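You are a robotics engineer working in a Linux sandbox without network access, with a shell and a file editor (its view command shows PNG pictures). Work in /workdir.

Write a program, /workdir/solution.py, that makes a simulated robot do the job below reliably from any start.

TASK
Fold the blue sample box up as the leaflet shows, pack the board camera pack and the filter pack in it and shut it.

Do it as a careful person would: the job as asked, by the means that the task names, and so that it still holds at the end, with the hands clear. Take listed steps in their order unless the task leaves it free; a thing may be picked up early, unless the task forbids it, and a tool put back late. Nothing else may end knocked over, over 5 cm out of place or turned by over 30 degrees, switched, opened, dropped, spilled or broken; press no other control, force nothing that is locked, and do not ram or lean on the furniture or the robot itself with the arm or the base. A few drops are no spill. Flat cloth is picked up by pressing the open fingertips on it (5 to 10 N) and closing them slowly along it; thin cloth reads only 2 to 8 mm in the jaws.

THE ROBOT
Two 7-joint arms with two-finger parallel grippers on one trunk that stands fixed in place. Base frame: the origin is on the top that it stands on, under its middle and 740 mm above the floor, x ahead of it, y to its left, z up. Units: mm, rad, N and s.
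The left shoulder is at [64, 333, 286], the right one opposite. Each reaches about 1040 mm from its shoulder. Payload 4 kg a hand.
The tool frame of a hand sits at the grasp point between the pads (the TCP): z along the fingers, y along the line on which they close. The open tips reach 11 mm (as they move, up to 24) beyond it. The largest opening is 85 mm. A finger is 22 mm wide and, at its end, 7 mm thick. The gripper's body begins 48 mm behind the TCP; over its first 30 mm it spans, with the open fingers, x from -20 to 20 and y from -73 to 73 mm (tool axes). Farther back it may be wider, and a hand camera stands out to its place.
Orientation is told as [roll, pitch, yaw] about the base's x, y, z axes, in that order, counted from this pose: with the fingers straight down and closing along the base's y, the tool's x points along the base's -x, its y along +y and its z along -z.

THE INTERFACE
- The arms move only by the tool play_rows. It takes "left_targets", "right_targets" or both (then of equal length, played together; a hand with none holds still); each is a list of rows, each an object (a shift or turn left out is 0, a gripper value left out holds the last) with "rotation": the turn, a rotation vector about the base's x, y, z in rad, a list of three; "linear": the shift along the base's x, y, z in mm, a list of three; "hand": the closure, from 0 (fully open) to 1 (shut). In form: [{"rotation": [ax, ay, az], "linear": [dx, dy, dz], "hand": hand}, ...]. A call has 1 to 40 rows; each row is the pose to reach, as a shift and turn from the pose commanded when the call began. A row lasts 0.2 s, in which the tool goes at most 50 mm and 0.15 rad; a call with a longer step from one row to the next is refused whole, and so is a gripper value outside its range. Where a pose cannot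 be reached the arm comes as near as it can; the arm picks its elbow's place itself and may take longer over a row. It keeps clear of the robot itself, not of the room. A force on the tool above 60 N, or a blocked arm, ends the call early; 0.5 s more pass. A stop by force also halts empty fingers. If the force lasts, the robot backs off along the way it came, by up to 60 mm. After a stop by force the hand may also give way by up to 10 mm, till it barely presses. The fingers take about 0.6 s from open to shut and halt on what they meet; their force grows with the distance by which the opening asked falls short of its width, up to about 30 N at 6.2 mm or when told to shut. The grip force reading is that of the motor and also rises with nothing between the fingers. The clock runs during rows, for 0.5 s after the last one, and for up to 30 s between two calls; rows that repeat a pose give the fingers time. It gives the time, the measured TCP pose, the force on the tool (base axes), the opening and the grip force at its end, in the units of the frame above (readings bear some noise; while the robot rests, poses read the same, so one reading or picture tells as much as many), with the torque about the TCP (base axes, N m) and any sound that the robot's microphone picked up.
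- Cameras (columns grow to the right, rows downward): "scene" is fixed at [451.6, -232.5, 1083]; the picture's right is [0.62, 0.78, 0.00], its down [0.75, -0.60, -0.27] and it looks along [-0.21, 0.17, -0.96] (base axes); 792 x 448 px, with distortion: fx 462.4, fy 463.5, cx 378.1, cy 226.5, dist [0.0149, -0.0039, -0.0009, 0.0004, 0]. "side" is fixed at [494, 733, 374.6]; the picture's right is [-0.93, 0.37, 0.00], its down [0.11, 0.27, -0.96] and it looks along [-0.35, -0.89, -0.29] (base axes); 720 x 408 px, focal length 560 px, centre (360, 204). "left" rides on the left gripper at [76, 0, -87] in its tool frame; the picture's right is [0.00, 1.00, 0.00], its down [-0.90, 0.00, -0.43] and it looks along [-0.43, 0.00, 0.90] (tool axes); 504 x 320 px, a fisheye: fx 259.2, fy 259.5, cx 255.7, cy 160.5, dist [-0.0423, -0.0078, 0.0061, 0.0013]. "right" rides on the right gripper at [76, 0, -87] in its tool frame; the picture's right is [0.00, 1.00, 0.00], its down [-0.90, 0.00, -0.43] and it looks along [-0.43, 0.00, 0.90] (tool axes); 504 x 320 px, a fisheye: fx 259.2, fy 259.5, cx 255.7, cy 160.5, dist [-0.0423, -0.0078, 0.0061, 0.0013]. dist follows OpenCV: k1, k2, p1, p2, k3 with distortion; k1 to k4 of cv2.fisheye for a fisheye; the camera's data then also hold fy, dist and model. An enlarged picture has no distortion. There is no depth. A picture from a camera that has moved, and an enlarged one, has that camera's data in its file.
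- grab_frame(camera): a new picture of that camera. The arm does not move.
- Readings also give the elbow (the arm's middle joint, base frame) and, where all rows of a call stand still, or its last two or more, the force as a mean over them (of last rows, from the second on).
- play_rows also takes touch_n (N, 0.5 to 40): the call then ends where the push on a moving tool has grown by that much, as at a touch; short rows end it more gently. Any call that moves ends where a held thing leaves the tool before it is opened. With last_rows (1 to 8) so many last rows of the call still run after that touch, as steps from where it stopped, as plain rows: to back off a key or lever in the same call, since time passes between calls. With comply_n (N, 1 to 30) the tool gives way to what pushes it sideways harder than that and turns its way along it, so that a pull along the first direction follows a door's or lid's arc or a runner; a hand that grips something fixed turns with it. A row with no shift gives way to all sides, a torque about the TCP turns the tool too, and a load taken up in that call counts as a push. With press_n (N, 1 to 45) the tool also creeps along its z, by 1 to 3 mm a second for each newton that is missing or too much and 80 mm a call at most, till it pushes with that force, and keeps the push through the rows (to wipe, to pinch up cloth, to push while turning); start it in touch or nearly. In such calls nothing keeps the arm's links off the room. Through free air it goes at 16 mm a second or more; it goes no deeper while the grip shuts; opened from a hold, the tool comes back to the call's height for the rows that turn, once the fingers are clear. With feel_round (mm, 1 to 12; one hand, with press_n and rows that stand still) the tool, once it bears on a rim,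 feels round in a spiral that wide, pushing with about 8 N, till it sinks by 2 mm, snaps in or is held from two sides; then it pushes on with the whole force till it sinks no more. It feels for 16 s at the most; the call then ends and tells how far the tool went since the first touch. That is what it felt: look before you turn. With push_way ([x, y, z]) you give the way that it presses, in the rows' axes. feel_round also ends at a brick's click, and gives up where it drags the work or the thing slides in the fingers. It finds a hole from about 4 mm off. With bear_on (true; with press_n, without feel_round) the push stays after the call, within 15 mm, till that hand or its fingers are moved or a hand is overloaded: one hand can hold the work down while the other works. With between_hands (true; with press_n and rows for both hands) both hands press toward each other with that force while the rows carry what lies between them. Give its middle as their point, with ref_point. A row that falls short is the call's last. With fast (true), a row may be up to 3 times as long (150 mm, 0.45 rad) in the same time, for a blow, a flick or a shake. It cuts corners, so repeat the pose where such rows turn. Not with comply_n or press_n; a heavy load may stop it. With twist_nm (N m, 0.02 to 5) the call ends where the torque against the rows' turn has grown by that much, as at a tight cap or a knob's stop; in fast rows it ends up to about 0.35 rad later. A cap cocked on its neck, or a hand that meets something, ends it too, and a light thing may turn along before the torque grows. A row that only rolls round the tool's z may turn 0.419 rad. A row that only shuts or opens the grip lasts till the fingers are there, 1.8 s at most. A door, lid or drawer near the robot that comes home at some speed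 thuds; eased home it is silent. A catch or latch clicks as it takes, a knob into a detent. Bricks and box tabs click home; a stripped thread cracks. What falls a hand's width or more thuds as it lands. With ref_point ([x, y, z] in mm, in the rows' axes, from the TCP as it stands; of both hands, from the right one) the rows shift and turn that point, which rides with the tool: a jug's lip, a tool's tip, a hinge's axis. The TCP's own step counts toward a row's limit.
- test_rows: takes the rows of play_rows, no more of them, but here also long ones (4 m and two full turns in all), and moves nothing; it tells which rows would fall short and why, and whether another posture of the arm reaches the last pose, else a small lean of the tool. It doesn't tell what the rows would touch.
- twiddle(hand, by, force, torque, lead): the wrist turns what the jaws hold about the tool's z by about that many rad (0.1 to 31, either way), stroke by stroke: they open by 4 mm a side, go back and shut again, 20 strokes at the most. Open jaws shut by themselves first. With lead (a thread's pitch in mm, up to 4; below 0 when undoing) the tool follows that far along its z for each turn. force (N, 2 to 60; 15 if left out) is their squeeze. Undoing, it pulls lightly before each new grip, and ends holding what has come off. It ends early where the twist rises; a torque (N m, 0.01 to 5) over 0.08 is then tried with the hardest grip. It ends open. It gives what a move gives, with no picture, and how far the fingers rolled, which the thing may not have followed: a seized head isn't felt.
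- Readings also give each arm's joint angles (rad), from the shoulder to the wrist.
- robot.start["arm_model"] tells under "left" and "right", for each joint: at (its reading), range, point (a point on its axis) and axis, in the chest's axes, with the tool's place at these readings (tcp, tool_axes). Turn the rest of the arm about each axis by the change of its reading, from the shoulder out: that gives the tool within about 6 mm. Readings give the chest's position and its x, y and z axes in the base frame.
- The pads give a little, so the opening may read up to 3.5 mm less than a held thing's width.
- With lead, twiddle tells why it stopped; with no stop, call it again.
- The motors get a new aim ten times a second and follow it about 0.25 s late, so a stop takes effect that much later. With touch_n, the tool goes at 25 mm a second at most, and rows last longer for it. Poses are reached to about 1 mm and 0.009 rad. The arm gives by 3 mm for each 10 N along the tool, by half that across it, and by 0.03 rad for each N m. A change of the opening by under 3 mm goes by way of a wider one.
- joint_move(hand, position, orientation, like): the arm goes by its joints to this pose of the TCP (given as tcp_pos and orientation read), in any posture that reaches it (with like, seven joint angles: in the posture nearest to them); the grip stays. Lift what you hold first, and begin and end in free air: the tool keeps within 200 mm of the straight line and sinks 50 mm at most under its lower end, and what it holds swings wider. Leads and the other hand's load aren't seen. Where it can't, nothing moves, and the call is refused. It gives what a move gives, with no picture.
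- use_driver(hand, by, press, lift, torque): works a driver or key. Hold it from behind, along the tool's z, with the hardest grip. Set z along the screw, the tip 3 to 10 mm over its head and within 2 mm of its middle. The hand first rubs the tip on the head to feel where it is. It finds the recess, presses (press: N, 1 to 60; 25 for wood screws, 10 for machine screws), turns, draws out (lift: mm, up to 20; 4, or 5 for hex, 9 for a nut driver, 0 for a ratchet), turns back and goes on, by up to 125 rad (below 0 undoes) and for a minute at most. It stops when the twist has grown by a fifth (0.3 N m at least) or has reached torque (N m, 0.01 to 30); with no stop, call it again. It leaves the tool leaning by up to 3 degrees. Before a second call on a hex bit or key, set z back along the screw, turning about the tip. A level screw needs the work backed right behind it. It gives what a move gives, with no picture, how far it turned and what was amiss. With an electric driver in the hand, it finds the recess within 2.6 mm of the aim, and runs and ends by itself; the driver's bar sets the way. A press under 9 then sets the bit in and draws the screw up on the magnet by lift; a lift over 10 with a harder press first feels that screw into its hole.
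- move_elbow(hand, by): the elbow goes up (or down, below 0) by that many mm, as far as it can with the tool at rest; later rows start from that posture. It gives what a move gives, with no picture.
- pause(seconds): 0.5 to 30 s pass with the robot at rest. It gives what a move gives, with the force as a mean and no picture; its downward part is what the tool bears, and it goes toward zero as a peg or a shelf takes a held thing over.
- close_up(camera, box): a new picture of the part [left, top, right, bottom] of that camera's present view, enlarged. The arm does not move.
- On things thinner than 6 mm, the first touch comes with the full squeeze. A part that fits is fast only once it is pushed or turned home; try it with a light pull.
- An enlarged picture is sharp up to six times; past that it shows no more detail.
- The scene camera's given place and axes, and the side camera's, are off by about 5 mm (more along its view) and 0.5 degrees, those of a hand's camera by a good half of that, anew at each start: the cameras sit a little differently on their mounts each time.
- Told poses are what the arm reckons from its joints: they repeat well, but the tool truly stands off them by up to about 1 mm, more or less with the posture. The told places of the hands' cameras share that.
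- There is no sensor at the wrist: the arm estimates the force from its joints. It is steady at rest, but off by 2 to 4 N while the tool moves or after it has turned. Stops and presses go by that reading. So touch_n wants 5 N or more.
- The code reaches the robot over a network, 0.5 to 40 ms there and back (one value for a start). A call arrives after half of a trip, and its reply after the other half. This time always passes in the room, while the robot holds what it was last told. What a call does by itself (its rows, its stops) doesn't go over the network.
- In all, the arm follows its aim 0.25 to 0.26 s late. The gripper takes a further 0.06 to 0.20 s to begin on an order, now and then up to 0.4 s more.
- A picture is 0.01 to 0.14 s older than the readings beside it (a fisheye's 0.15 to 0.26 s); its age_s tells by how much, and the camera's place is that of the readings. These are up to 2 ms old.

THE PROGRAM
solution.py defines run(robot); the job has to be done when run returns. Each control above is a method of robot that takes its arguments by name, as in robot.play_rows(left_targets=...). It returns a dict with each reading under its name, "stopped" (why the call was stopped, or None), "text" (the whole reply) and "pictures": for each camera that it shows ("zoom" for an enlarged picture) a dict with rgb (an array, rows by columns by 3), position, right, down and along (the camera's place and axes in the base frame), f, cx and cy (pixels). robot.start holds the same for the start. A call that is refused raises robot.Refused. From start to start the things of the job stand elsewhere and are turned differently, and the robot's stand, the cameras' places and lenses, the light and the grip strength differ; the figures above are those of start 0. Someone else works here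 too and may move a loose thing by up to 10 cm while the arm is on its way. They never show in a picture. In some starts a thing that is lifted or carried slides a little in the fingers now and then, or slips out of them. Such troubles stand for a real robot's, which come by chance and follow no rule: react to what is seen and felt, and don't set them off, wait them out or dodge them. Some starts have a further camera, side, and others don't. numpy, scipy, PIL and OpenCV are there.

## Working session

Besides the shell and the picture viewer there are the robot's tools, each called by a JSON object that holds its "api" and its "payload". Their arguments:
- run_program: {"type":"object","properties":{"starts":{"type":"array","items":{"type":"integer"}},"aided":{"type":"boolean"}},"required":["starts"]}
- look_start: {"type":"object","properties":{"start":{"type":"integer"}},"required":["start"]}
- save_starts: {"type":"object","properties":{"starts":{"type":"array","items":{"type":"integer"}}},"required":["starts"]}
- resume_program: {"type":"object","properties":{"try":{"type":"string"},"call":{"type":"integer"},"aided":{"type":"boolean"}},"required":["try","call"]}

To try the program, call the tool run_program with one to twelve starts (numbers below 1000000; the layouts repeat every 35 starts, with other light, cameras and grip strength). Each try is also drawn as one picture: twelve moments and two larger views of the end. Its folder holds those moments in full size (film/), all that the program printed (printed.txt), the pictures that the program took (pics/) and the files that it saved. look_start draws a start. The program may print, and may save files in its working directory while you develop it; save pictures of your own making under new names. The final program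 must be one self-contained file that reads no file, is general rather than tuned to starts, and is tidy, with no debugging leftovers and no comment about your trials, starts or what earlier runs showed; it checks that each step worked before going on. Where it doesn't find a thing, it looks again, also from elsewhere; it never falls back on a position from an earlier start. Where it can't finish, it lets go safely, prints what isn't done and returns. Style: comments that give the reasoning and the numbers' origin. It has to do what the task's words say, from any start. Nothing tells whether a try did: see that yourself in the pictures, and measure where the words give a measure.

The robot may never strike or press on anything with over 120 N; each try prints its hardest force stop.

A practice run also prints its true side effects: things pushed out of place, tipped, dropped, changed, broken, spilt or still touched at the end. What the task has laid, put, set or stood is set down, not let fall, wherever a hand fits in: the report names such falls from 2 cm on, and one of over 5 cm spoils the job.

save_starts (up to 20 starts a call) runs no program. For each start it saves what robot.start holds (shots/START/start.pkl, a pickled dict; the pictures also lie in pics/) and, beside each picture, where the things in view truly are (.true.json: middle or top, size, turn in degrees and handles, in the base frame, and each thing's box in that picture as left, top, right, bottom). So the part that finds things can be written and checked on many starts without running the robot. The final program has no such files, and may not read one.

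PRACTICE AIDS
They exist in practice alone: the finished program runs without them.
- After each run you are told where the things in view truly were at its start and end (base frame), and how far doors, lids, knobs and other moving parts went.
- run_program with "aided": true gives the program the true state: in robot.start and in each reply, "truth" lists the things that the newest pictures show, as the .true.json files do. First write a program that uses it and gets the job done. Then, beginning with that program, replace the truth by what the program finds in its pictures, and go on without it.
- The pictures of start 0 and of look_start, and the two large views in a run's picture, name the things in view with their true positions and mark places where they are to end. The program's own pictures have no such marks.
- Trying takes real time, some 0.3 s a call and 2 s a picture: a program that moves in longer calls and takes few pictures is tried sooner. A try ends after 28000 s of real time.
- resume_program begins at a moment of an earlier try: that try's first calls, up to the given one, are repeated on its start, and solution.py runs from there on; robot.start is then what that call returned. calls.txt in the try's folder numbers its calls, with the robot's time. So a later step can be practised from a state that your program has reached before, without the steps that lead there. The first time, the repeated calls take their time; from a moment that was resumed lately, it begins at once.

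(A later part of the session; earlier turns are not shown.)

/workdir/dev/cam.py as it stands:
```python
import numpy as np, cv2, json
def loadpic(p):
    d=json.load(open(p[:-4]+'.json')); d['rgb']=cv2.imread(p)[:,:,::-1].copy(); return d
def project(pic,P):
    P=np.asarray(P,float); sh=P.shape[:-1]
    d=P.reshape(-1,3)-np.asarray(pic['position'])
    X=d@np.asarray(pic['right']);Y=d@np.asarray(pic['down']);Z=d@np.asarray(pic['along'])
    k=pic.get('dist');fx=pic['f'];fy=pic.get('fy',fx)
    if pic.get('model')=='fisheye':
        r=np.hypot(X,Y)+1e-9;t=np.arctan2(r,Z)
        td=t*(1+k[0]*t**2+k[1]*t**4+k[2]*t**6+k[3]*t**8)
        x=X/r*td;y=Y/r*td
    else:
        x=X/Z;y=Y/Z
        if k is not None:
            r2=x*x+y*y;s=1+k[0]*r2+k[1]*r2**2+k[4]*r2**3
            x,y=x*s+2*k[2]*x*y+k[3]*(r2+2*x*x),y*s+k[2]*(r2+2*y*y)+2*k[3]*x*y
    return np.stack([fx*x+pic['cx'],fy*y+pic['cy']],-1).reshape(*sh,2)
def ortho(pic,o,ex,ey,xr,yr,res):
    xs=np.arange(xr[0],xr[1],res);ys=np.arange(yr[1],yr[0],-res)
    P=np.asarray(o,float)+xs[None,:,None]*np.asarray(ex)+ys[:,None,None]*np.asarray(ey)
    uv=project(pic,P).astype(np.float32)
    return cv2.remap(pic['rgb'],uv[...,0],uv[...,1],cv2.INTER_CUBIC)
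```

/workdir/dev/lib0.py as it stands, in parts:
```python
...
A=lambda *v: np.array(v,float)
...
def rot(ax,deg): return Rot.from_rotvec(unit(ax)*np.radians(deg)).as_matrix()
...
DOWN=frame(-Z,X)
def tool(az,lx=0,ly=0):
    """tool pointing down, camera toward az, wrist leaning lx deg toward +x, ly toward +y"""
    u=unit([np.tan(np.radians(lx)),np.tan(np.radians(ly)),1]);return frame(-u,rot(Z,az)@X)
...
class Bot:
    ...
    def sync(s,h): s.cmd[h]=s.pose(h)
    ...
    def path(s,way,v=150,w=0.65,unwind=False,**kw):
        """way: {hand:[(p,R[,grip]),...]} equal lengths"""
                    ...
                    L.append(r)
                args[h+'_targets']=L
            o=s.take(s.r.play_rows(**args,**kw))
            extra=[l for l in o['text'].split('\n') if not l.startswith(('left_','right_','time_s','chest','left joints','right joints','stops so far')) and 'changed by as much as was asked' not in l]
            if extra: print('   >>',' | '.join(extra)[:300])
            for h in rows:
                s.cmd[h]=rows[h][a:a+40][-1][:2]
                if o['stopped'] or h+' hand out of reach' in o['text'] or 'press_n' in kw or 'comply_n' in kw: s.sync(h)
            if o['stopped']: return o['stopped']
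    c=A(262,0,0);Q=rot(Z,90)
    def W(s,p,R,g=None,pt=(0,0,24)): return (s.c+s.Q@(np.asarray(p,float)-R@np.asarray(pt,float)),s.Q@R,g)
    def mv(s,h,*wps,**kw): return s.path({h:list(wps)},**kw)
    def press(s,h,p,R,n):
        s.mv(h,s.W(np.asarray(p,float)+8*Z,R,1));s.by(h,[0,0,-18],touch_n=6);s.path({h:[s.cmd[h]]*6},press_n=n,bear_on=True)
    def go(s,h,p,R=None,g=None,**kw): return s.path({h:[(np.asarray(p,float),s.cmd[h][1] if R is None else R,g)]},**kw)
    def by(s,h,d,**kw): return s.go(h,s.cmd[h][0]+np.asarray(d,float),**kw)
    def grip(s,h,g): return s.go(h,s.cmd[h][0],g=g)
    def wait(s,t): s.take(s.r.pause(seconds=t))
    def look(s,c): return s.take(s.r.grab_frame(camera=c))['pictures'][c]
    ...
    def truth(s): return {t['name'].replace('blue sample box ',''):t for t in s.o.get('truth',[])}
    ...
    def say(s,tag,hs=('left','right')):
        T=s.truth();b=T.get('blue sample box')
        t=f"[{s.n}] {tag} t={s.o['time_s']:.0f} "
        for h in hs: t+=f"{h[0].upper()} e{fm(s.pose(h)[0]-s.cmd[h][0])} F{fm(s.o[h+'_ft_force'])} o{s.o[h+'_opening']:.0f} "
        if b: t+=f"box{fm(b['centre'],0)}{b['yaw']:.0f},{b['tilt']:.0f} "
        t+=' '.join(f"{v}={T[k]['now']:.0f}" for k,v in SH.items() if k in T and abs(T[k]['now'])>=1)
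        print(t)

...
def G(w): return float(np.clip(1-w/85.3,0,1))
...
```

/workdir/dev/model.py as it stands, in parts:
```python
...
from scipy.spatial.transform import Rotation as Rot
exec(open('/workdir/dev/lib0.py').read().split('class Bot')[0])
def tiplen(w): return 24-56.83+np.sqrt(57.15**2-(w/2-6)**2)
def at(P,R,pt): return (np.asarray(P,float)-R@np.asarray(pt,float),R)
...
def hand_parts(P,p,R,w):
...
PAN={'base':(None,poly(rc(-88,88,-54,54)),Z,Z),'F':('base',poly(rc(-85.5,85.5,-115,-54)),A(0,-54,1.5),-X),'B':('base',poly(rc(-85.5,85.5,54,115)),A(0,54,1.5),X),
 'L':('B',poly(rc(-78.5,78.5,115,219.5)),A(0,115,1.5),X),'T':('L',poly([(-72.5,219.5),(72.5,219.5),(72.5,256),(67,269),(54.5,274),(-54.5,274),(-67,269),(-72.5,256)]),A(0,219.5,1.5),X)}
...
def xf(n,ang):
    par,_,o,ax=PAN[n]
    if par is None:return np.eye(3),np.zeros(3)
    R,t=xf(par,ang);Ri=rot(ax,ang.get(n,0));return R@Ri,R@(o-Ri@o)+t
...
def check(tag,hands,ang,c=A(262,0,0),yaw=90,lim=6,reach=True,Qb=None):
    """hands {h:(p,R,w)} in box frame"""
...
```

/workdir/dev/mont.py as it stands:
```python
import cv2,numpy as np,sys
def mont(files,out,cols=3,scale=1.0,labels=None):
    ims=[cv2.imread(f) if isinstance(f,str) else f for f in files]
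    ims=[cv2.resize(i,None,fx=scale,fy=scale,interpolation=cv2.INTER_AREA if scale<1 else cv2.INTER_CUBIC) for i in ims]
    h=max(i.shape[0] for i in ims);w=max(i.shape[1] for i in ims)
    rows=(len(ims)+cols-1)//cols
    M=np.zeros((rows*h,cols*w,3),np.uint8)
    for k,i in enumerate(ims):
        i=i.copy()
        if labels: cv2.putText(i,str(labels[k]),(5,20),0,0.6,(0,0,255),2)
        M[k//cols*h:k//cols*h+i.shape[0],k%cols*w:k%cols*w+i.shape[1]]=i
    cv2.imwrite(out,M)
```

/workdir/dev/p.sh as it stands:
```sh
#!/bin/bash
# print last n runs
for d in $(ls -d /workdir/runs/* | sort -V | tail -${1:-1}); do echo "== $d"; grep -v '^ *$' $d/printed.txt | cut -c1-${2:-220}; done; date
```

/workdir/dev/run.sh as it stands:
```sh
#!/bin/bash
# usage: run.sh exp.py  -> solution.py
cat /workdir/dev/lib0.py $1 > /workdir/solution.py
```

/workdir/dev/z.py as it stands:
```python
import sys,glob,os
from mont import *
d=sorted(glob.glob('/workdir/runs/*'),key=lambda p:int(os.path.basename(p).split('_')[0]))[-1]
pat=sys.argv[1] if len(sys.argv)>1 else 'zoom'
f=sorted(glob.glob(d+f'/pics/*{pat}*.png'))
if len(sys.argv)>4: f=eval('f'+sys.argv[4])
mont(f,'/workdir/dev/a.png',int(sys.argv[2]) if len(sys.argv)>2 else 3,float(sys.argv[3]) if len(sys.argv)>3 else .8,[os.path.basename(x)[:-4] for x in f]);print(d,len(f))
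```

View /workdir/dev/a.png

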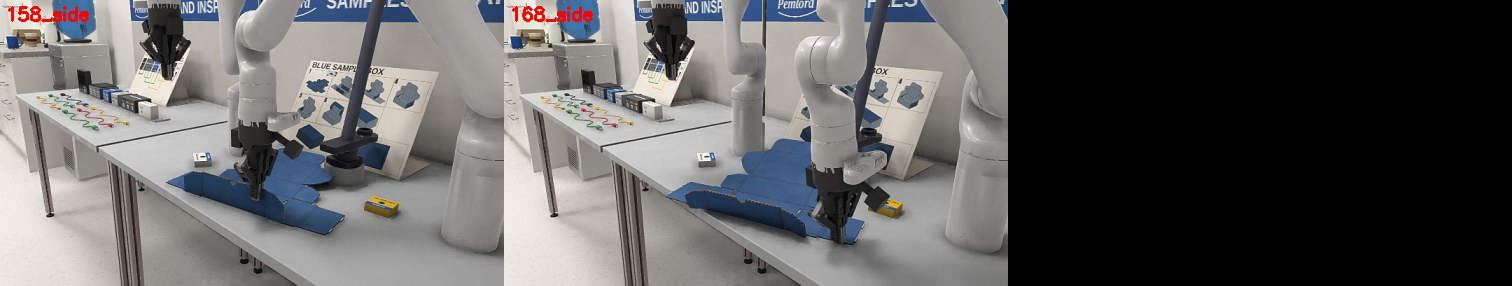

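```bash
cd /workdir/dev
cat > e13.py <<'E'
def run(robot):
    b=Bot(robot);W=b.W
    HB=A(62,54,1.5)
    def hold(th):
        F=HB+rot(X,-th)@A(0,-108,0);R=rot(X,-min(th,20))
        return W(F+R@A(0,0,35),R@DOWN)
    b.c=A(348,0,0);b.mv('left',hold(50),v=80);b.look('scene');b.say('shifted',[])
    b.mv('left',*[hold(k) for k in range(50,-1,-5)],v=80);b.look('scene');b.say('down',['left']);b.look('side')
    b.wait(5);b.say('5s',[])
    b.c=A(290,0,0);b.mv('left',hold(0),v=60);b.look('scene');b.say('back',['left'])
    b.grip('left',G(50));b.by('left',[0,0,60]);b.say('released',[])
    b.mv('left',W([175,0,90],tool(0,0,-10)));b.press('left',[175,0,3],tool(0,0,-10),15);b.look('scene');b.look('side');b.say('held',[])
    print(' '*3000)
E
./run.sh e13.py
```

```text
(no output)
```

{"api": "resume_program", "payload": {"try": "021_start32", "call": 120, "aided": true}}

```text
start 32: the program ran to its end; ended at 357 s after 16 calls; force stops 0; side effects: sample box right inner is still touched; picture: runs/023_start32/film.png
truly, at the start (base frame, mm): blue sample box middle [251.0, -30.0, 2.0], turned 104.0 degrees; board camera pack middle [208.0, -333.0, 10.0], turned -120.0 degrees; blue sample box inside top [247.0, -31.0, 3.0], turned 104.0 degrees; filter pack middle [81.0, 159.0, 9.0], turned 98.0 degrees; blue sample box front wall middle [333.0, -10.0, 2.0], turned to 0.0 degrees (shut 90.0, open 0.0); blue sample box right front ear middle [307.0, 95.0, 2.0], turned to -0.0 degrees (shut 90.0, open 0.0); blue sample box left front ear middle [357.0, -116.0, 2.0], turned to -0.0 degrees (shut 90.0, open 0.0)
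truly, at the end (base frame, mm): blue sample box middle [289.0, -1.0, 2.0], turned 91.0 degrees; board camera pack middle [208.0, -333.0, 10.0], turned -120.0 degrees; blue sample box inside top [285.0, -1.0, 3.0], turned 91.0 degrees; filter pack middle [81.0, 159.0, 9.0], turned 98.0 degrees; blue sample box right inner wall middle [286.0, 185.0, 2.0], turned to 0.2 degrees (shut 90.0, open 0.0); blue sample box right wall top middle [287.0, 152.0, 2.0], turned to -0.2 degrees (shut 90.0, open 0.0); blue sample box right outer wall middle [287.0, 118.0, 2.0], turned to -0.0 degrees (shut 90.0, open 0.0); blue sample box right front ear middle [357.0, 108.0, 26.0], turned to -12.3 degrees (shut 90.0, open 0.0); blue sample box right back ear middle [210.0, 107.0, 20.0], turned to 0.0 degrees (shut 90.0, open 0.0); blue sample box right lid wing middle [144.0, 97.0, 72.0], turned to -0.0 degrees (shut 90.0, open 0.0); blue sample box front wall middle [354.0, 0.0, 29.0], turned to 67.4 degrees (shut 90.0, open 0.0); blue sample box back wall middle [210.0, -2.0, 20.0], turned to 38.2 degrees (shut 90.0, open 0.0); blue sample box lid middle [145.0, -2.0, 72.0], turned to 0.2 degrees (shut 90.0, open 0.0); blue sample box left front ear middle [360.0, -108.0, 26.0], turned to -12.3 degrees (shut 90.0, open 0.0); blue sample box tuck flap middle [84.0, -3.0, 121.0], turned to 1.3 degrees (shut 90.0, open 0.0); blue sample box left outer wall middle [290.0, -120.0, 2.0], turned to 0.4 degrees (shut 90.0, open 0.0)
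truly, parts that move: blue sample box front wall turns from 90 (shut) to 0 (open) degrees: 0 at the start, 0 to 89.8 on the way, 67.4 at the end; blue sample box right front ear turns from 90 (shut) to 0 (open) degrees: -0 at the start, -12.3 to -0 on the way, -12.3 at the end; blue sample box left front ear turns from 90 (shut) to 0 (open) degrees: -0 at the start, -12.3 to -0 on the way, -12.3 at the end; blue sample box right outer wall turns from 90 (shut) to 0 (open) degrees: 0 at the start, 0 to 0 on the way, -0 at the end; blue sample box right wall top turns from 90 (shut) to 0 (open) degrees: -0 at the start, -0.2 to -0 on the way, -0.2 at the end; blue sample box right inner wall turns from 90 (shut) to 0 (open) degrees: -0 at the start, -0 to 0.2 on the way, 0.2 at the end; blue sample box right back ear turns from 90 (shut) to 0 (open) degrees: 0 at the start, 0 to 0 on the way, 0 at the end; blue sample box back wall turns from 90 (shut) to 0 (open) degrees: 48.7 at the start, 38.1 to 48.7 on the way, 38.2 at the end
```

```bash
cd /workdir; dev/p.sh; cd dev;python3 z.py side 3 0.7 "[-2:]"
```

```text
== /workdir/runs/023_start32
[2] shifted t=339 box(327 0 44)90,48 F=62 B=47 rfe=-12 lfe=-12
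[4] down t=342 L e(-0.6 -0.4 0.3) F(-0.9 -0.8 3.1) o3 box(347 -1 2)90,0 F=90 B=38 rfe=-12 lfe=-12
[6] 5s t=347 box(347 -1 2)90,0 F=90 B=38 rfe=-12 lfe=-12
[8] back t=349 L e(-0.2 -0.3 0.6) F(-0.3 0.8 1.3) o3 box(290 -1 2)90,0 F=90 B=38 rfe=-12 lfe=-12
[10] released t=351 box(289 -1 2)91,0 F=68 B=38 rfe=-12 lfe=-12
[16] held t=357 box(289 -1 2)91,0 F=67 B=38 rfe=-12 lfe=-12 T=1
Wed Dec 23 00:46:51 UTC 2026
/workdir/runs/023_start32 2
```

View /workdir/dev/a.png

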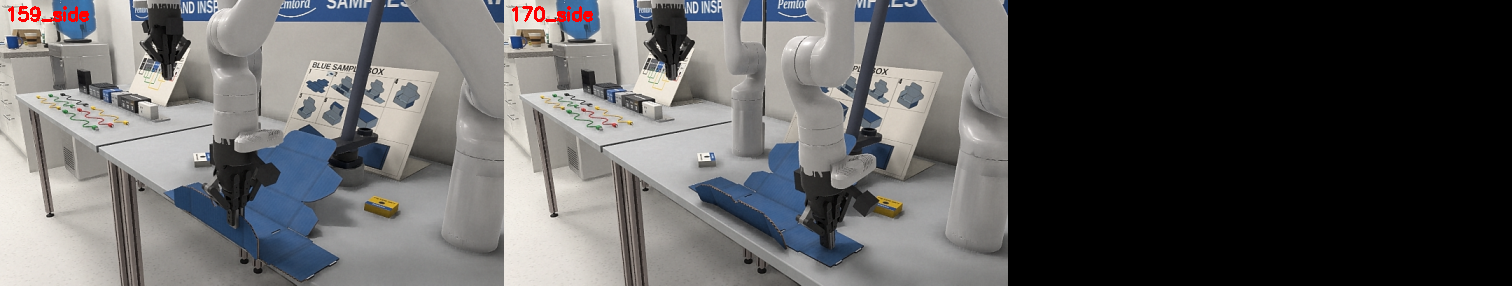

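```bash
cd /workdir/dev
cat > geo.py <<'E'
def behind(H,d0,a,L,m,R):
    """tip of the shut fingers when they hold a flap at angle a from behind"""
    a=np.radians(a);d=d0*np.cos(a)+Z*np.sin(a);n=d0*np.sin(a)-Z*np.cos(a);u=-R[:,2]
    k=0 if abs(R[:,0]@d0)>abs(R[:,1]@d0) else 1
    f=R[:,k]*np.sign(R[:,k]@d0)*(11,7)[k]
    return H+1.5*n+f+(L*d-m*u if u@n<0 else (L-m)*d)
def earpush(s,t,e,rho,z,R,x0=85,h=32):
    e=np.radians(e);d=A(s*np.cos(e),-t*np.sin(e),0);n=A(s*np.sin(e),t*np.cos(e),0);u=-R[:,2]
    return A(s*x0,t*54,z)+rho*d+n*(1.5+11*abs(n@R[:,0])+7*abs(n@R[:,1])+max(0,-n@u)*h/u[2])
E
cat > t1.py <<'E'
from model import *
exec(open('geo.py').read())
P=lambda tip,R,w=0:(*at(tip,R,[0,0,24]),w)
print('lid')
for a,x,L,m,ly in((38,-96,154,18,8),(60,-96,154,18,8),(80,-96,154,18,8),(100,-96,154,18,8),(120,-60,154,18,8),(125,-30,65,15,8),(148,-30,65,15,0)):
    R=tool(180,0,ly);check(f'a{a}',{'right':P(behind(A(x,54,1.5),Y,a,L,m,R),R)},{'B':a,'F':67})
for az,lx,ly in((0,15,-25),(0,22,-20),(315,15,-25),(270,15,-30),(335,20,-25)):
  print(az,lx,ly)
  R=tool(az,lx,ly)
  for e,rho in((-14,48),(20,44),(60,38),(100,36),(150,36)):
    check(f' e{e}',{'left':P(earpush(1,1,e,rho,14,R),R)},{'B':87,'F':87,'rbe':e,'rfe':-12},reach=False)
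E
python3 t1.py | sed 's/q5-7//g; s/xmax[0-9]*//'
```

```text
lid
a38 R wd264   (0.3 0.5 2.8) el(55 -224 693) link/T=2 finger/lw=-1
a60 R wd284   (0.3 0.6 3.0) el(82 -277 703) link/T=2 finger/lw=-1
a80 R wd302   (0.2 0.7 -3.0) el(74 -291 705) link/T=2 finger/lw=-0
a100 R wd317   (0.2 0.7 -2.8) el(87 -281 703) finger/lw=0
a120 R wd354   (0.2 0.6 -2.7) el(117 -232 691) finger/L=-0
a125 R wd335   (0.2 0.4 -2.9) el(118 -144 659) finger/B=0
a148 R wd359   (-0.2 0.5 -2.3) el(149 -131 646) finger/B=0
0 15 -25
 e-14 L wd279  cam/L=5 finger/rbe=-1 link/rbe=-5 link/rw=-2 palm/rw=-10 cam/rw=-0
 e20 L wd303  finger/rbe=-1 link/rbe=1
 e60 L wd339  finger/rbe=-1 link/rbe=4
 e100 L wd361  link/rfe=-2 finger/rbe=1
 e150 L wd368  link/F=-5 link/rfe=-3 finger/rbe=1
0 22 -20
 e-14 L wd237  finger/rbe=0 link/rbe=-1 palm/rw=-2 cam/rw=-6
 e20 L wd265  finger/rbe=-0 link/rbe=4
 e60 L wd297  finger/rbe=0 link/rw=5
 e100 L wd317  link/rfe=6 finger/rbe=0
 e150 L wd321  link/F=4 link/L=4 link/rfe=5 finger/rbe=1 link/rw=0
315 15 -25
 e-14 L wd276  finger/rbe=-0 link/rbe=-4 link/rw=-2 palm/rw=-12 cam/rw=-13
 e20 L wd303  link/rbe=2 cam/rw=1
 e60 L wd342  finger/rbe=-1 link/rbe=4
 e100 L wd360  link/F=0 link/rfe=2 finger/rbe=1
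 e150 L wd368  link/F=6 finger/rbe=1
270 15 -30
 e-14 L wd298  link/L=5 finger/rbe=-1 link/rbe=-6 link/rw=-7 palm/rw=-10
 e20 L wd322  cam/rfe=4 link/rbe=0
 e60 L wd363  finger/rbe=1 link/rbe=6
 e100 L wd386  finger/rbe=0
 e150 L wd391  finger/rbe=1
335 20 -25
 e-14 L wd263  link/rbe=-2 palm/rw=-6 cam/rw=-11
 e20 L wd295  finger/rbe=-1 link/rbe=3
 e60 L wd327  finger/rbe=-0 link/rbe=5
 e100 L wd347  link/F=3 link/rfe=-2 finger/rbe=0
 e150 L wd352  link/F=-3 finger/rbe=1
```

```bash
cd /workdir/dev; cat >> model.py <<'E'
def clear(p,R,w,ang,names,skip=()):
    best=(99,'')
    for n in names:
        Rr,t=xf(n,ang);P=PAN[n][1]@Rr.T+t
        for k,d in hand_parts(P,p,R,w).items():
            if (k,n) not in skip and d.min()-1.5<best[0]:best=(d.min()-1.5,f'{k}/{n}')
    return best
def wd(h,p,R,c=A(262,0,0)):
    Q=rot(Z,90);return np.linalg.norm(c+Q@(p-309.5*R[:,2])-A(60,330 if h=='left' else -330,286))
E
cat > t1.py <<'E'
from model import *
import itertools
exec(open('geo.py').read())
P=lambda tip,R,w=0:(*at(tip,R,[0,0,24]),w)
res=[]
for az,lx,ly,z in itertools.product((0,330,300,270,240,210,180),(10,20,30),(-20,-30,-40,-48),(22,30)):
    R=tool(az,lx,ly);o=[]
    for e,B in((-16,84),(-2,88),(20,92)):
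        tip=earpush(1,1,e,48,z,R,h=46-z)+A(0,(90-B)*.7,0);p,R,w=P(tip,R)
        o.append(clear(p,R,0,{'B':B,'F':87,'rbe':e},['rw','L','T','rbe','rfe','F'],[('finger','rbe')]))
    d=wd('left',*P(earpush(1,1,-16,48,z,R),R)[:2])
    if d>258:res.append((min(o),az,lx,ly,z,round(d)))
for r in sorted(res,reverse=True)[:14]:print(r)
E
python3 t1.py
```

```text
((np.float64(11.529859949936354), 'link/rw'), 180, 30, -30, 30, 261)
((np.float64(11.529859949936354), 'link/rw'), 0, 30, -30, 30, 261)
((np.float64(10.374924652884662), 'link/rbe'), 180, 30, -40, 30, 305)
((np.float64(10.374924652884662), 'link/rbe'), 0, 30, -40, 30, 305)
((np.float64(10.008401936762311), 'link/rbe'), 330, 30, -40, 30, 302)
((np.float64(7.214905802431348), 'link/rbe'), 180, 30, -48, 30, 338)
((np.float64(7.214905802431348), 'link/rbe'), 0, 30, -48, 30, 338)
((np.float64(5.560556951911231), 'link/rw'), 330, 20, -40, 30, 326)
((np.float64(5.555398854788967), 'link/rbe'), 300, 30, -48, 30, 335)
((np.float64(5.211032916028156), 'palm/rw'), 210, 30, -30, 30, 259)
((np.float64(5.039823113841823), 'link/rbe'), 180, 30, -30, 22, 261)
((np.float64(5.039823113841823), 'link/rbe'), 0, 30, -30, 22, 261)
((np.float64(4.857147490694071), 'link/rbe'), 330, 30, -48, 30, 336)
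((np.float64(4.4445851962526515), 'link/rbe'), 210, 30, -30, 22, 259)
```

```bash
cd /workdir/dev; cat >> geo.py <<'E'
def side_tool(s,az,lx,ly): return tool(az if s>0 else 180-az,s*lx,ly)
EARKEY={1:np.array([(-16,48,30,0,30,-35),(20,46,28,0,28,-33),(60,40,20,-30,20,-27),(100,36,15,-60,12,-22),(160,36,15,-90,8,-22)],float),
        -1:np.array([(-16,38,28,0,0,-8),(40,38,28,-30,0,-6),(100,36,28,-70,3,-5),(160,36,28,-90,5,-5)],float)}
def earpose(s,t,e):
    K=EARKEY[t];rho,z,az,lx,ly=[np.interp(e,K[:,0],K[:,k]) for k in range(1,6)];R=side_tool(s,az,lx,ly)
    return earpush(s,t,e,rho,z,R,h=np.interp(rho,(36,48),(56,46))-z),R
E
cat > t1.py <<'E'
from model import *
exec(open('geo.py').read())
P=lambda tip,R,w=0:(*at(tip,R,[0,0,24]),w)
hold=P([-55,-54,30],tool(180,-20,0),3)
for t,n in((1,'rbe'),(-1,'rfe')):
  for e in (-16,20,60,80,100,125,152):
    check(f' e{e}',{'left':P(*earpose(1,t,e)),'right':hold},{'B':87,'F':90,'rbe':90,'rfe':-12,'lfe':90,'lbe':90,n:e})
E
python3 t1.py | sed 's/q5-7//g; s/el([^)]*)//g' | cut -c1-200
```

```text
 e-16 L wd295 xmax409  (-0.9 0.8 -1.0)  finger/rbe=-3 | R wd308 xmax379  (-1.2 0.2 -1.0)  finger/F=-0 link/F=2 link/lfe=-2 | HH=143
 e20 L wd315 xmax430  (-0.8 0.8 -1.1)  finger/rbe=1 | R wd308 xmax379  (-1.2 0.2 -1.0)  finger/F=-0 link/F=2 link/lfe=-2 | HH=146
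 e60 L wd339 xmax439  (-0.7 0.7 -0.8)  finger/rbe=-0 | R wd308 xmax379  (-1.2 0.2 -1.0)  finger/F=-0 link/F=2 link/lfe=-2 | HH=112
 e80 L wd348 xmax436  (-0.5 0.6 -0.8)  finger/rbe=0 | R wd308 xmax379  (-1.2 0.2 -1.0)  finger/F=-0 link/F=2 link/lfe=-2 | HH=103
 e100 L wd355 xmax426  (-0.6 0.6 -0.5)  finger/rbe=1 | R wd308 xmax379  (-1.2 0.2 -1.0)  finger/F=-0 link/F=2 link/lfe=-2 | HH=99
 e125 L wd369 xmax426  (-0.5 0.6 -0.4)  finger/rbe=1 | R wd308 xmax379  (-1.2 0.2 -1.0)  finger/F=-0 link/F=2 link/lfe=-2 | HH=80
 e152 L wd377 xmax417  (-0.5 0.6 -0.3)  finger/rbe=1 | R wd308 xmax379  (-1.2 0.2 -1.0)  finger/F=-0 link/F=2 link/lfe=-2 | HH=67
 e-16 L wd393 xmax431  (-0.1 0.6 -2.1)  finger/rfe=1 | R wd308 xmax379  (-1.2 0.2 -1.0)  finger/F=-0 link/F=2 link/lfe=-2 | HH=74
 e20 L wd366 xmax406  (-0.2 0.6 -1.7)  finger/rfe=0 | R wd308 xmax379  (-1.2 0.2 -1.0)  finger/F=-0 link/F=2 link/lfe=-2 | HH=77
 e60 L wd344 xmax395  (0.0 0.5 -1.5)  finger/rfe=0 | R wd308 xmax379  (-1.2 0.2 -1.0)  finger/F=-0 link/F=2 link/lfe=-2 | HH=81
 e80 L wd339 xmax390  (0.1 0.4 -1.4)  finger/rfe=0 | R wd308 xmax379  (-1.2 0.2 -1.0)  finger/F=-0 link/F=2 link/lfe=-2 | HH=89
 e100 L wd342 xmax391  (-0.3 0.4 -0.8)  finger/rfe=0 link/rfe=6 | R wd308 xmax379  (-1.2 0.2 -1.0)  finger/F=-0 link/F=2 link/lfe=-2 | HH=72
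 e125 L wd349 xmax393  (-0.1 0.4 -0.8)  finger/rfe=0 link/rfe=4 | R wd308 xmax379  (-1.2 0.2 -1.0)  finger/F=-0 link/F=2 link/lfe=-2 | HH=60
 e152 L wd359 xmax397  (-0.3 0.5 -0.5)  link/F=6 finger/rfe=0 link/rfe=3 | R wd308 xmax379  (-1.2 0.2 -1.0)  finger/F=-0 link/F=2 link/lfe=-2 | HH=52
```

```bash
cd /workdir/dev; cat > run.sh <<'E'
#!/bin/bash
cd /workdir/dev; cat lib0.py geo.py steps.py $1 > /workdir/solution.py
E
cat > steps.py <<'E'
HAND={1:'left',-1:'right'}
def swing_pose(b,th):
    F=A(62,54,1.5)+rot(X,-th)@A(0,-108,0);R=rot(X,-min(th,20))
    return b.W(F+R@A(0,0,35),R@DOWN)
def over_back(b):
    W=b.W;R=tool(180,0,8)
    P=lambda a,x,L,m,R=R:W(behind(A(x,54,1.5),Y,a,L,m,R),R,1)
    s=behind(A(-97,54,1.5),Y,33,154,20,R)+A(0,12,0)
    b.mv('right',W(s+A(-40,-10,110),R,1),W(s+A(-8,0,60),R),W(s,R));b.look('scene');b.say('behind',['right'])
    b.mv('right',*[P(a,-97,154,20) for a in range(33,94,5)],v=100);b.look('scene');b.say('lid93',['right'])
    b.mv('right',*[P(a,-97,154,20) for a in range(98,119,5)],P(122,-55,150,20),v=100);b.say('lid122',['right'])
    b.mv('right',P(125,-30,65,15),v=100);b.say('slid',['right'])
    b.mv('right',*[P(a,-30,65,15) for a in range(130,154,4)],v=40);b.wait(6);b.look('scene');b.look('side');b.say('pressed',['right'])
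    b.mv('right',P(140,-30,65,15),P(125,-30,65,15),P(122,-55,150,20),P(110,-97,154,20),P(95,-97,154,20),P(78,-97,154,20),v=120)
    b.by('right',[0,-30,90]);b.look('scene');b.say('back up',[])
def over_front(b):
    W=b.W;R=tool(180,0,-14)
    P=lambda a,R=R:W(behind(A(-30,-54,1.5),-Y,a,61,15,R),R,1)
    b.mv('right',W([-190,60,250],tool(180)),W([-150,-90,200],R),W([-30,-115,90],R),P(50))
    b.mv('right',*[P(a) for a in range(60,131,10)],v=120);b.mv('right',*[P(a) for a in range(134,155,4)],v=40);b.wait(6);b.say('pressed',['right'])
    b.mv('right',*[P(a) for a in range(140,69,-10)],v=120);b.by('right',[0,0,70]);b.look('scene');b.say('front up',[])
def hold_front(b,s):
    h=HAND[s];R=side_tool(s,0,12,0);p=A(s*38,-54,35)
    b.mv(h,b.W(p-70*R[:,2],R,G(45)),b.W(p,R));b.grip(h,1);b.say('hold',[h])
def ear(b,s,t,peak=150):
    h=HAND[s];P=lambda e,g=None:b.W(*earpose(s,t,e),g);p,R=earpose(s,t,-16)
    if t>0: b.mv(h,b.W(p+A(s*60,-60,90),R,1),b.W(p+A(s*25,6,0),R),b.W(p+A(0,6,0),R))
    else: b.mv(h,b.W(p+A(0,-8,70),R,1),b.W(p+A(0,-8,0),R))
    b.say('ear at',[h])
    b.mv(h,*[P(e) for e in range(-16,45,10)],v=80);b.look('scene');b.say('ear44',[h])
    b.mv(h,*[P(e) for e in np.linspace(54,peak,10)],v=80);b.wait(6);b.look('scene');b.say('earpeak',[h])
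    b.mv(h,*[P(e) for e in np.linspace(peak-15,70,6)],v=120);p,R=b.cmd[h];b.go(h,p-80*R[:,2]);b.say('ear rest',[])
E
cat > e14.py <<'E'
def run(robot):
    b=Bot(robot);W=b.W
    b.c=A(348,0,0);b.mv('left',*[swing_pose(b,k) for k in range(50,-1,-5)],v=100)
    b.c=A(262,0,0);b.mv('left',swing_pose(b,0),v=100);b.look('scene');b.say('back',['left'])
    b.grip('left',G(50));b.by('left',[0,0,60])
    b.mv('left',W([175,0,90],tool(0,0,-10)));b.press('left',[175,0,3],tool(0,0,-10),15)
    over_back(b);over_front(b)
    b.mv('right',W([-160,-80,130],tool(180,0,-14)))
    b.by('left',[0,0,110]);b.sync('left');hold_front(b,1)
    ear(b,-1,1);ear(b,-1,-1);b.look('side')
    print(' '*3000)
E
./run.sh e14.py
```

```text
(no output)
```

{"api": "resume_program", "payload": {"try": "021_start32", "call": 120, "aided": true}}

```text
start 32: the program ran to its end; ended at 434 s after 50 calls; force stops 1, the hardest at 60 N; side effects: none; picture: runs/024_start32/film.png
truly, at the start (base frame, mm): blue sample box middle [251.0, -30.0, 2.0], turned 104.0 degrees; board camera pack middle [208.0, -333.0, 10.0], turned -120.0 degrees; blue sample box inside top [247.0, -31.0, 3.0], turned 104.0 degrees; filter pack middle [81.0, 159.0, 9.0], turned 98.0 degrees; blue sample box front wall middle [333.0, -10.0, 2.0], turned to 0.0 degrees (shut 90.0, open 0.0); blue sample box right front ear middle [307.0, 95.0, 2.0], turned to -0.0 degrees (shut 90.0, open 0.0); blue sample box left front ear middle [357.0, -116.0, 2.0], turned to -0.0 degrees (shut 90.0, open 0.0)
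truly, at the end (base frame, mm): blue sample box middle [172.0, 65.0, 2.0], turned 78.0 degrees; board camera pack middle [208.0, -333.0, 10.0], turned -120.0 degrees; blue sample box inside top [168.0, 65.0, 3.0], turned 78.0 degrees; filter pack middle [81.0, 159.0, 9.0], turned 98.0 degrees; blue sample box front wall middle [242.0, 50.0, 27.0], turned to 55.8 degrees (shut 90.0, open 0.0); blue sample box right front ear middle [266.0, 156.0, 24.0], turned to -8.8 degrees (shut 90.0, open 0.0); blue sample box left front ear middle [222.0, -56.0, 24.0], turned to -7.9 degrees (shut 90.0, open 0.0); blue sample box right outer wall middle [196.0, 181.0, 2.0], turned to -0.1 degrees (shut 90.0, open 0.0); blue sample box left outer wall middle [148.0, -52.0, 2.0], turned to 0.2 degrees (shut 90.0, open 0.0); blue sample box lid middle [124.0, 74.0, 111.0], turned to 30.4 degrees (shut 90.0, open 0.0); blue sample box left wall top middle [141.0, -85.0, 2.0], turned to -0.1 degrees (shut 90.0, open 0.0); blue sample box back wall middle [113.0, 77.0, 32.0], turned to 78.7 degrees (shut 90.0, open 0.0); blue sample box left inner wall middle [135.0, -118.0, 2.0], turned to -0.2 degrees (shut 90.0, open 0.0); blue sample box tuck flap middle [150.0, 69.0, 186.0], turned to 1.2 degrees (shut 90.0, open 0.0); blue sample box right wall top middle [203.0, 214.0, 2.0], turned to 0.7 degrees (shut 90.0, open 0.0); blue sample box left lid wing middle [104.0, -23.0, 111.0], turned to -0.0 degrees (shut 90.0, open 0.0)
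truly, parts that move: blue sample box front wall turns from 90 (shut) to 0 (open) degrees: 0 at the start, 0 to 89.7 on the way, 55.8 at the end; blue sample box right front ear turns from 90 (shut) to 0 (open) degrees: -0 at the start, -12.9 to -0 on the way, -8.8 at the end; blue sample box left front ear turns from 90 (shut) to 0 (open) degrees: -0 at the start, -12.3 to -0 on the way, -7.9 at the end; blue sample box right outer wall turns from 90 (shut) to 0 (open) degrees: 0 at the start, -2 to 0.1 on the way, -0.1 at the end; blue sample box right wall top turns from 90 (shut) to 0 (open) degrees: -0 at the start, -0.5 to 0.9 on the way, 0.7 at the end; blue sample box right inner wall turns from 90 (shut) to 0 (open) degrees: -0 at the start, -0 to 0.7 on the way, 0.7 at the end; blue sample box right back ear turns from 90 (shut) to 0 (open) degrees: 0 at the start, -11.6 to 0 on the way, -0.6 at the end; blue sample box back wall turns from 90 (shut) to 0 (open) degrees: 48.7 at the start, 37 to 141.7 on the way, 78.7 at the end
```

```bash
cd /workdir; dev/p.sh; cd dev;python3 z.py side 3 0.7 "[-2:]"
```

```text
== /workdir/runs/024_start32
[3] back t=342 L e(-0.4 -0.4 0.5) F(2.1 0.1 0.4) o3 box(261 -1 2)90,0 F=90 B=37 rfe=-12 lfe=-12
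[11] behind t=355 R e(-0.0 -0.0 -0.2) F(0.1 1.3 1.2) o0 box(260 -1 2)90,0 F=67 B=37 rfe=-12 T=1
[13] lid93 t=358 R e(-0.1 -0.2 -0.6) F(-1.4 0.2 -0.7) o0 box(261 -1 2)91,0 B=91 rfe=-12 L=6 lw=1 T=1
[14] lid122 t=360 R e(-0.6 0.1 0.4) F(-2.4 -1.4 1.2) o0 box(264 -1 2)92,0 F=67 B=117 rfe=-12 L=5 rw=-14 lw=1 T=1
[15] slid t=362 R e(-0.8 0.2 0.2) F(-2.3 1.5 2.6) o0 box(264 -1 2)92,0 F=67 B=120 rfe=-12 L=-4 rw=-8 lw=1
[19] pressed t=370 R e(-1.0 0.7 2.7) F(-2.3 0.2 11.3) o0 box(264 -1 2)92,0 F=67 B=142 rfe=-12 rbe=-12 lbe=-12 L=-5 rw=-31 lw=1
[22] back up t=375 box(264 -1 2)92,0 F=67 B=136 rfe=-12 rbe=-3 lbe=-3 L=2 rw=-27 lw=1 T=1
   >> stopped in row 17 (left hand): the force on the tool passed its limit at 60 N (the readings are from after the stop); the commanded pose is now the measured one
[26] pressed t=389 R e(0.7 0.0 2.2) F(0.3 1.5 1.5) o0 box(183 54 17)79,15 F=43 rfe=-6 lfe=-2 ro=-2 L=31 rw=-39
[29] front up t=392 box(183 53 2)80,0 F=47 B=79 rfe=-8 lfe=-7 L=30 rw=-39 T=1
[33] hold t=398 L e(-0.6 0.2 -0.2) F(-1.3 0.1 -1.2) o0 box(183 53 2)80,0 F=51 B=79 rfe=-8 lfe=-7 L=30 rw=-39 T=1
[34] ear at t=401 R e(0.2 -0.4 1.7) F(0.4 -1.0 -0.7) o0 box(183 53 2)80,0 F=51 B=79 rfe=-8 lfe=-7 lbe=-1 L=30 T=1
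[36] ear44 t=404 R e(0.8 -0.5 1.4) F(0.2 -0.5 -1.0) o0 box(183 53 2)80,0 F=51 B=79 rfe=-8 lfe=-7 lbe=-1 L=30 T=1
[39] earpeak t=414 R e(0.8 0.0 1.5) F(0.0 -2.0 -0.9) o0 box(172 65 2)78,0 F=56 B=79 rfe=-9 lfe=-8 lbe=-1 L=30 T=1
[41] ear rest t=417 box(172 65 2)78,0 F=56 B=79 rfe=-9 lfe=-8 L=30 T=1
[42] ear at t=420 R e(0.4 -0.5 2.0) F(0.4 0.3 -1.2) o0 box(172 65 2)78,0 F=56 B=79 rfe=-9 lfe=-8 L=30 T=1
[44] ear44 t=421 R e(0.4 -0.3 1.5) F(-0.1 -0.7 -0.1) o0 box(172 65 2)78,0 F=56 B=79 rfe=-9 lfe=-8 L=30 T=1
[47] earpeak t=430 R e(0.9 -0.4 1.7) F(-0.7 0.3 0.7) o0 box(172 65 2)78,0 F=56 B=79 rfe=-9 lfe=-8 lbe=-1 L=30 T=1
[49] ear rest t=434 box(172 65 2)78,0 F=56 B=79 rfe=-9 lfe=-8 L=30 T=1
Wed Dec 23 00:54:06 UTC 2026
/workdir/runs/024_start32 2
```

View /workdir/dev/a.png

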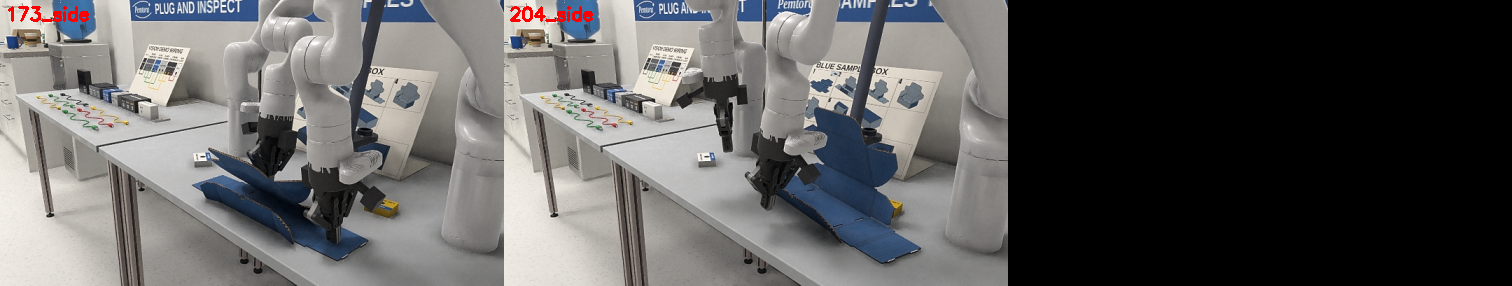

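```bash
cd /workdir/dev; cat > t1.py <<'E'
from model import *
exec(open('geo.py').read())
P=lambda tip,R,w=0:(*at(tip,R,[0,0,24]),w)
for x,az,lx,ly in((195,0,10,-22),(195,-45,10,-22),(190,0,15,-28)):
  h=P([x,0,3],tool(az,lx,ly))
  print(x,az,min(clear(*h,{'B':a},['rw','L','T']) for a in range(90,156,5)))
  check('',{'left':h},{'B':150})
E
python3 t1.py
python3 - <<'E'
s=open('/workdir/dev/e14.py').read()
s=s.replace("b.mv('left',W([175,0,90],tool(0,0,-10)));b.press('left',[175,0,3],tool(0,0,-10),15)","b.mv('left',W([195,0,90],tool(0,10,-22)));b.press('left',[195,0,5],tool(0,10,-22),30)")
s=s.replace("over_back(b);over_front(b)","over_back(b)\n    if b.truth()['back wall']['now']>100: return\n    over_front(b)")
open('/workdir/dev/e14.py','w').write(s)
s=open('/workdir/dev/steps.py').read()
s=s.replace("range(130,154,4)","range(130,159,4)").replace("range(134,155,4)","range(134,159,4)")
open('/workdir/dev/steps.py','w').write(s)
s=open('/workdir/dev/lib0.py').read()
s=s.replace("s.path({h:[s.cmd[h]]*6},press_n=n,bear_on=True)","s.path({h:[s.cmd[h]]*7},press_n=n,bear_on=True,push_way=[0,0,-1])")
s=s.replace("            if o['stopped']: return o['stopped']","            if o['stopped'] and 'limit' in o['text']: s.say('FORCE');print(' '*3000);raise SystemExit\n            if o['stopped']: return o['stopped']")
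open('/workdir/dev/lib0.py','w').write(s)
E
./run.sh e14.py
```

```text
195 0 (np.float64(15.18898426533244), 'cam/rw')
 L wd336 xmax440 q5-7 (-0.4 0.6 -1.5) el(320 286 614) finger/ri=-3
195 -45 (np.float64(19.48017435220784), 'cam/rw')
 L wd336 xmax443 q5-7 (-0.4 0.6 -0.7) el(317 274 614) finger/ri=-4 table=-2
190 0 (np.float64(23.14292713561009), 'cam/rw')
 L wd360 xmax472 q5-7 (-0.4 0.7 -1.4) el(345 302 594) finger/ri=-3 table=-3
```

{"api": "resume_program", "payload": {"try": "021_start32", "call": 120, "aided": true}}

```text
start 32: the program ran to its end; ended at 434 s after 50 calls; force stops 0; side effects: sample box front is still touched; picture: runs/025_start32/film.png
truly, at the start (base frame, mm): blue sample box middle [251.0, -30.0, 2.0], turned 104.0 degrees; board camera pack middle [208.0, -333.0, 10.0], turned -120.0 degrees; blue sample box inside top [247.0, -31.0, 3.0], turned 104.0 degrees; filter pack middle [81.0, 159.0, 9.0], turned 98.0 degrees; blue sample box front wall middle [333.0, -10.0, 2.0], turned to 0.0 degrees (shut 90.0, open 0.0); blue sample box right front ear middle [307.0, 95.0, 2.0], turned to -0.0 degrees (shut 90.0, open 0.0); blue sample box left front ear middle [357.0, -116.0, 2.0], turned to -0.0 degrees (shut 90.0, open 0.0)
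truly, at the end (base frame, mm): blue sample box middle [262.0, 0.0, 2.0], turned 90.0 degrees; board camera pack middle [208.0, -333.0, 10.0], turned -120.0 degrees; blue sample box inside top [258.0, 0.0, 3.0], turned 90.0 degrees; filter pack middle [81.0, 159.0, 9.0], turned 98.0 degrees; blue sample box front wall middle [316.0, 0.0, 32.0], turned to 89.8 degrees (shut 90.0, open 0.0); blue sample box right front ear middle [321.0, 108.0, 31.0], turned to -12.7 degrees (shut 90.0, open 0.0); blue sample box left front ear middle [292.0, -86.0, 31.0], turned to 87.3 degrees (shut 90.0, open 0.0); blue sample box right outer wall middle [262.0, 119.0, 2.0], turned to 0.1 degrees (shut 90.0, open 0.0); blue sample box left lid wing middle [185.0, -100.0, 113.0], turned to 1.1 degrees (shut 90.0, open 0.0); blue sample box left back ear middle [225.0, -88.0, 35.0], turned to 83.1 degrees (shut 90.0, open 0.0); blue sample box back wall middle [202.0, 0.0, 32.0], turned to 78.0 degrees (shut 90.0, open 0.0); blue sample box left outer wall middle [262.0, -119.0, 2.0], turned to 0.0 degrees (shut 90.0, open 0.0); blue sample box right wall top middle [262.0, 153.0, 2.0], turned to -0.1 degrees (shut 90.0, open 0.0); blue sample box left wall top middle [262.0, -153.0, 2.0], turned to 0.0 degrees (shut 90.0, open 0.0); blue sample box right back ear middle [196.0, 108.0, 29.0], turned to -15.6 degrees (shut 90.0, open 0.0); blue sample box lid middle [185.0, 0.0, 113.0], turned to 0.8 degrees (shut 90.0, open 0.0)
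truly, parts that move: blue sample box front wall turns from 90 (shut) to 0 (open) degrees: 0 at the start, 0 to 148.5 on the way, 89.8 at the end; blue sample box right front ear turns from 90 (shut) to 0 (open) degrees: -0 at the start, -27.8 to -0 on the way, -12.7 at the end; blue sample box left front ear turns from 90 (shut) to 0 (open) degrees: -0 at the start, -27.8 to 150 on the way, 87.3 at the end; blue sample box right outer wall turns from 90 (shut) to 0 (open) degrees: 0 at the start, 0 to 0.1 on the way, 0.1 at the end; blue sample box right wall top turns from 90 (shut) to 0 (open) degrees: -0 at the start, -0.3 to -0 on the way, -0.1 at the end; blue sample box right inner wall turns from 90 (shut) to 0 (open) degrees: -0 at the start, -0 to 0.3 on the way, 0.1 at the end; blue sample box right back ear turns from 90 (shut) to 0 (open) degrees: 0 at the start, -38.9 to 0 on the way, -15.6 at the end; blue sample box back wall turns from 90 (shut) to 0 (open) degrees: 48.7 at the start, 38.3 to 151.2 on the way, 78 at the end
```

```bash
cd /workdir; dev/p.sh; cd dev;python3 z.py side 3 0.7 "[-2:]"
```

```text
== /workdir/runs/025_start32
[3] back t=342 L e(-0.4 -0.8 0.8) F(1.2 0.4 0.1) o3 box(261 -1 2)90,0 F=90 B=38 rfe=-12 lfe=-12
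[11] behind t=355 R e(-0.6 0.3 -0.6) F(-0.5 1.4 -0.3) o0 box(261 -1 2)90,0 F=67 B=38 rfe=-12 T=1
[13] lid93 t=358 R e(-0.8 -0.3 -0.5) F(-0.8 1.3 -1.2) o0 box(261 -1 2)90,0 B=91 rfe=-12 L=6 lw=1 T=1
[14] lid122 t=361 R e(-0.9 0.8 -0.0) F(-1.2 -0.7 0.2) o0 box(261 -1 2)90,0 F=67 B=118 rfe=-12 L=6 lw=1 T=1
[15] slid t=362 R e(-0.9 -0.0 -0.0) F(-1.2 1.5 2.4) o0 box(261 -1 2)90,0 F=67 B=123 rfe=-12 lw=1
[19] pressed t=371 R e(-1.1 0.4 3.6) F(-4.4 0.3 13.1) o0 box(261 -1 2)91,0 F=67 B=151 rfe=-12 rbe=-39 lbe=-39 lw=1
[22] back up t=375 box(263 -1 2)91,0 F=67 B=88 rfe=-12 rbe=-16 lbe=-16 L=2 lw=1
[26] pressed t=390 R e(1.4 1.0 4.6) F(3.8 -0.9 13.6) o0 box(260 -1 2)90,0 F=148 B=87 rfe=-28 lfe=-28 rbe=-16 lbe=-16 L=1 lw=1
[29] front up t=393 box(260 -1 2)90,0 F=87 B=87 rfe=-13 lfe=-13 rbe=-16 L=1 lw=1
[33] hold t=399 L e(0.1 -0.1 -0.2) F(-1.4 -0.8 1.0) o3 box(262 0 2)90,0 F=90 B=86 rfe=-13 lfe=-13 rbe=-16 L=1 lw=1
[34] ear at t=402 R e(-2.9 -0.6 -0.1) F(-1.3 -5.0 -0.2) o0 box(263 2 2)89,0 F=90 B=90 rfe=-13 rbe=-16 lbe=-20 L=1 lw=1
[36] ear44 t=404 R e(0.1 0.4 -0.1) F(-1.5 -1.2 -0.5) o0 box(262 0 2)90,0 F=90 B=93 rfe=-13 lfe=-13 lbe=45 L=1 lw=1
[39] earpeak t=414 R e(0.2 0.4 -0.2) F(0.0 -1.1 0.0) o0 box(261 1 2)90,0 F=90 B=78 rfe=-13 lfe=-13 lbe=142 lw=1
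[41] ear rest t=418 box(262 0 2)90,0 F=90 B=78 rfe=-13 lfe=-13 rbe=-16 lbe=83 lw=1
[42] ear at t=420 R e(-0.6 -0.2 -0.9) F(0.8 2.0 -0.4) o0 box(262 0 2)90,0 F=90 B=78 rfe=-13 lfe=-13 rbe=-16 lbe=83
[44] ear44 t=422 R e(-0.3 0.3 -0.3) F(1.8 0.1 -1.2) o0 box(261 1 2)89,0 F=90 B=78 rfe=-13 lfe=41 rbe=-16 lbe=83 lw=1
[47] earpeak t=431 R e(-0.5 0.3 -0.5) F(-1.8 -0.3 0.9) o0 box(262 0 2)90,0 F=90 B=78 rfe=-13 lfe=149 lbe=83 lw=1
[49] ear rest t=434 box(262 0 2)90,0 F=90 B=78 rfe=-13 lfe=87 rbe=-16 lbe=83 lw=1
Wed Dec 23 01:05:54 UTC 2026
/workdir/runs/025_start32 2
```

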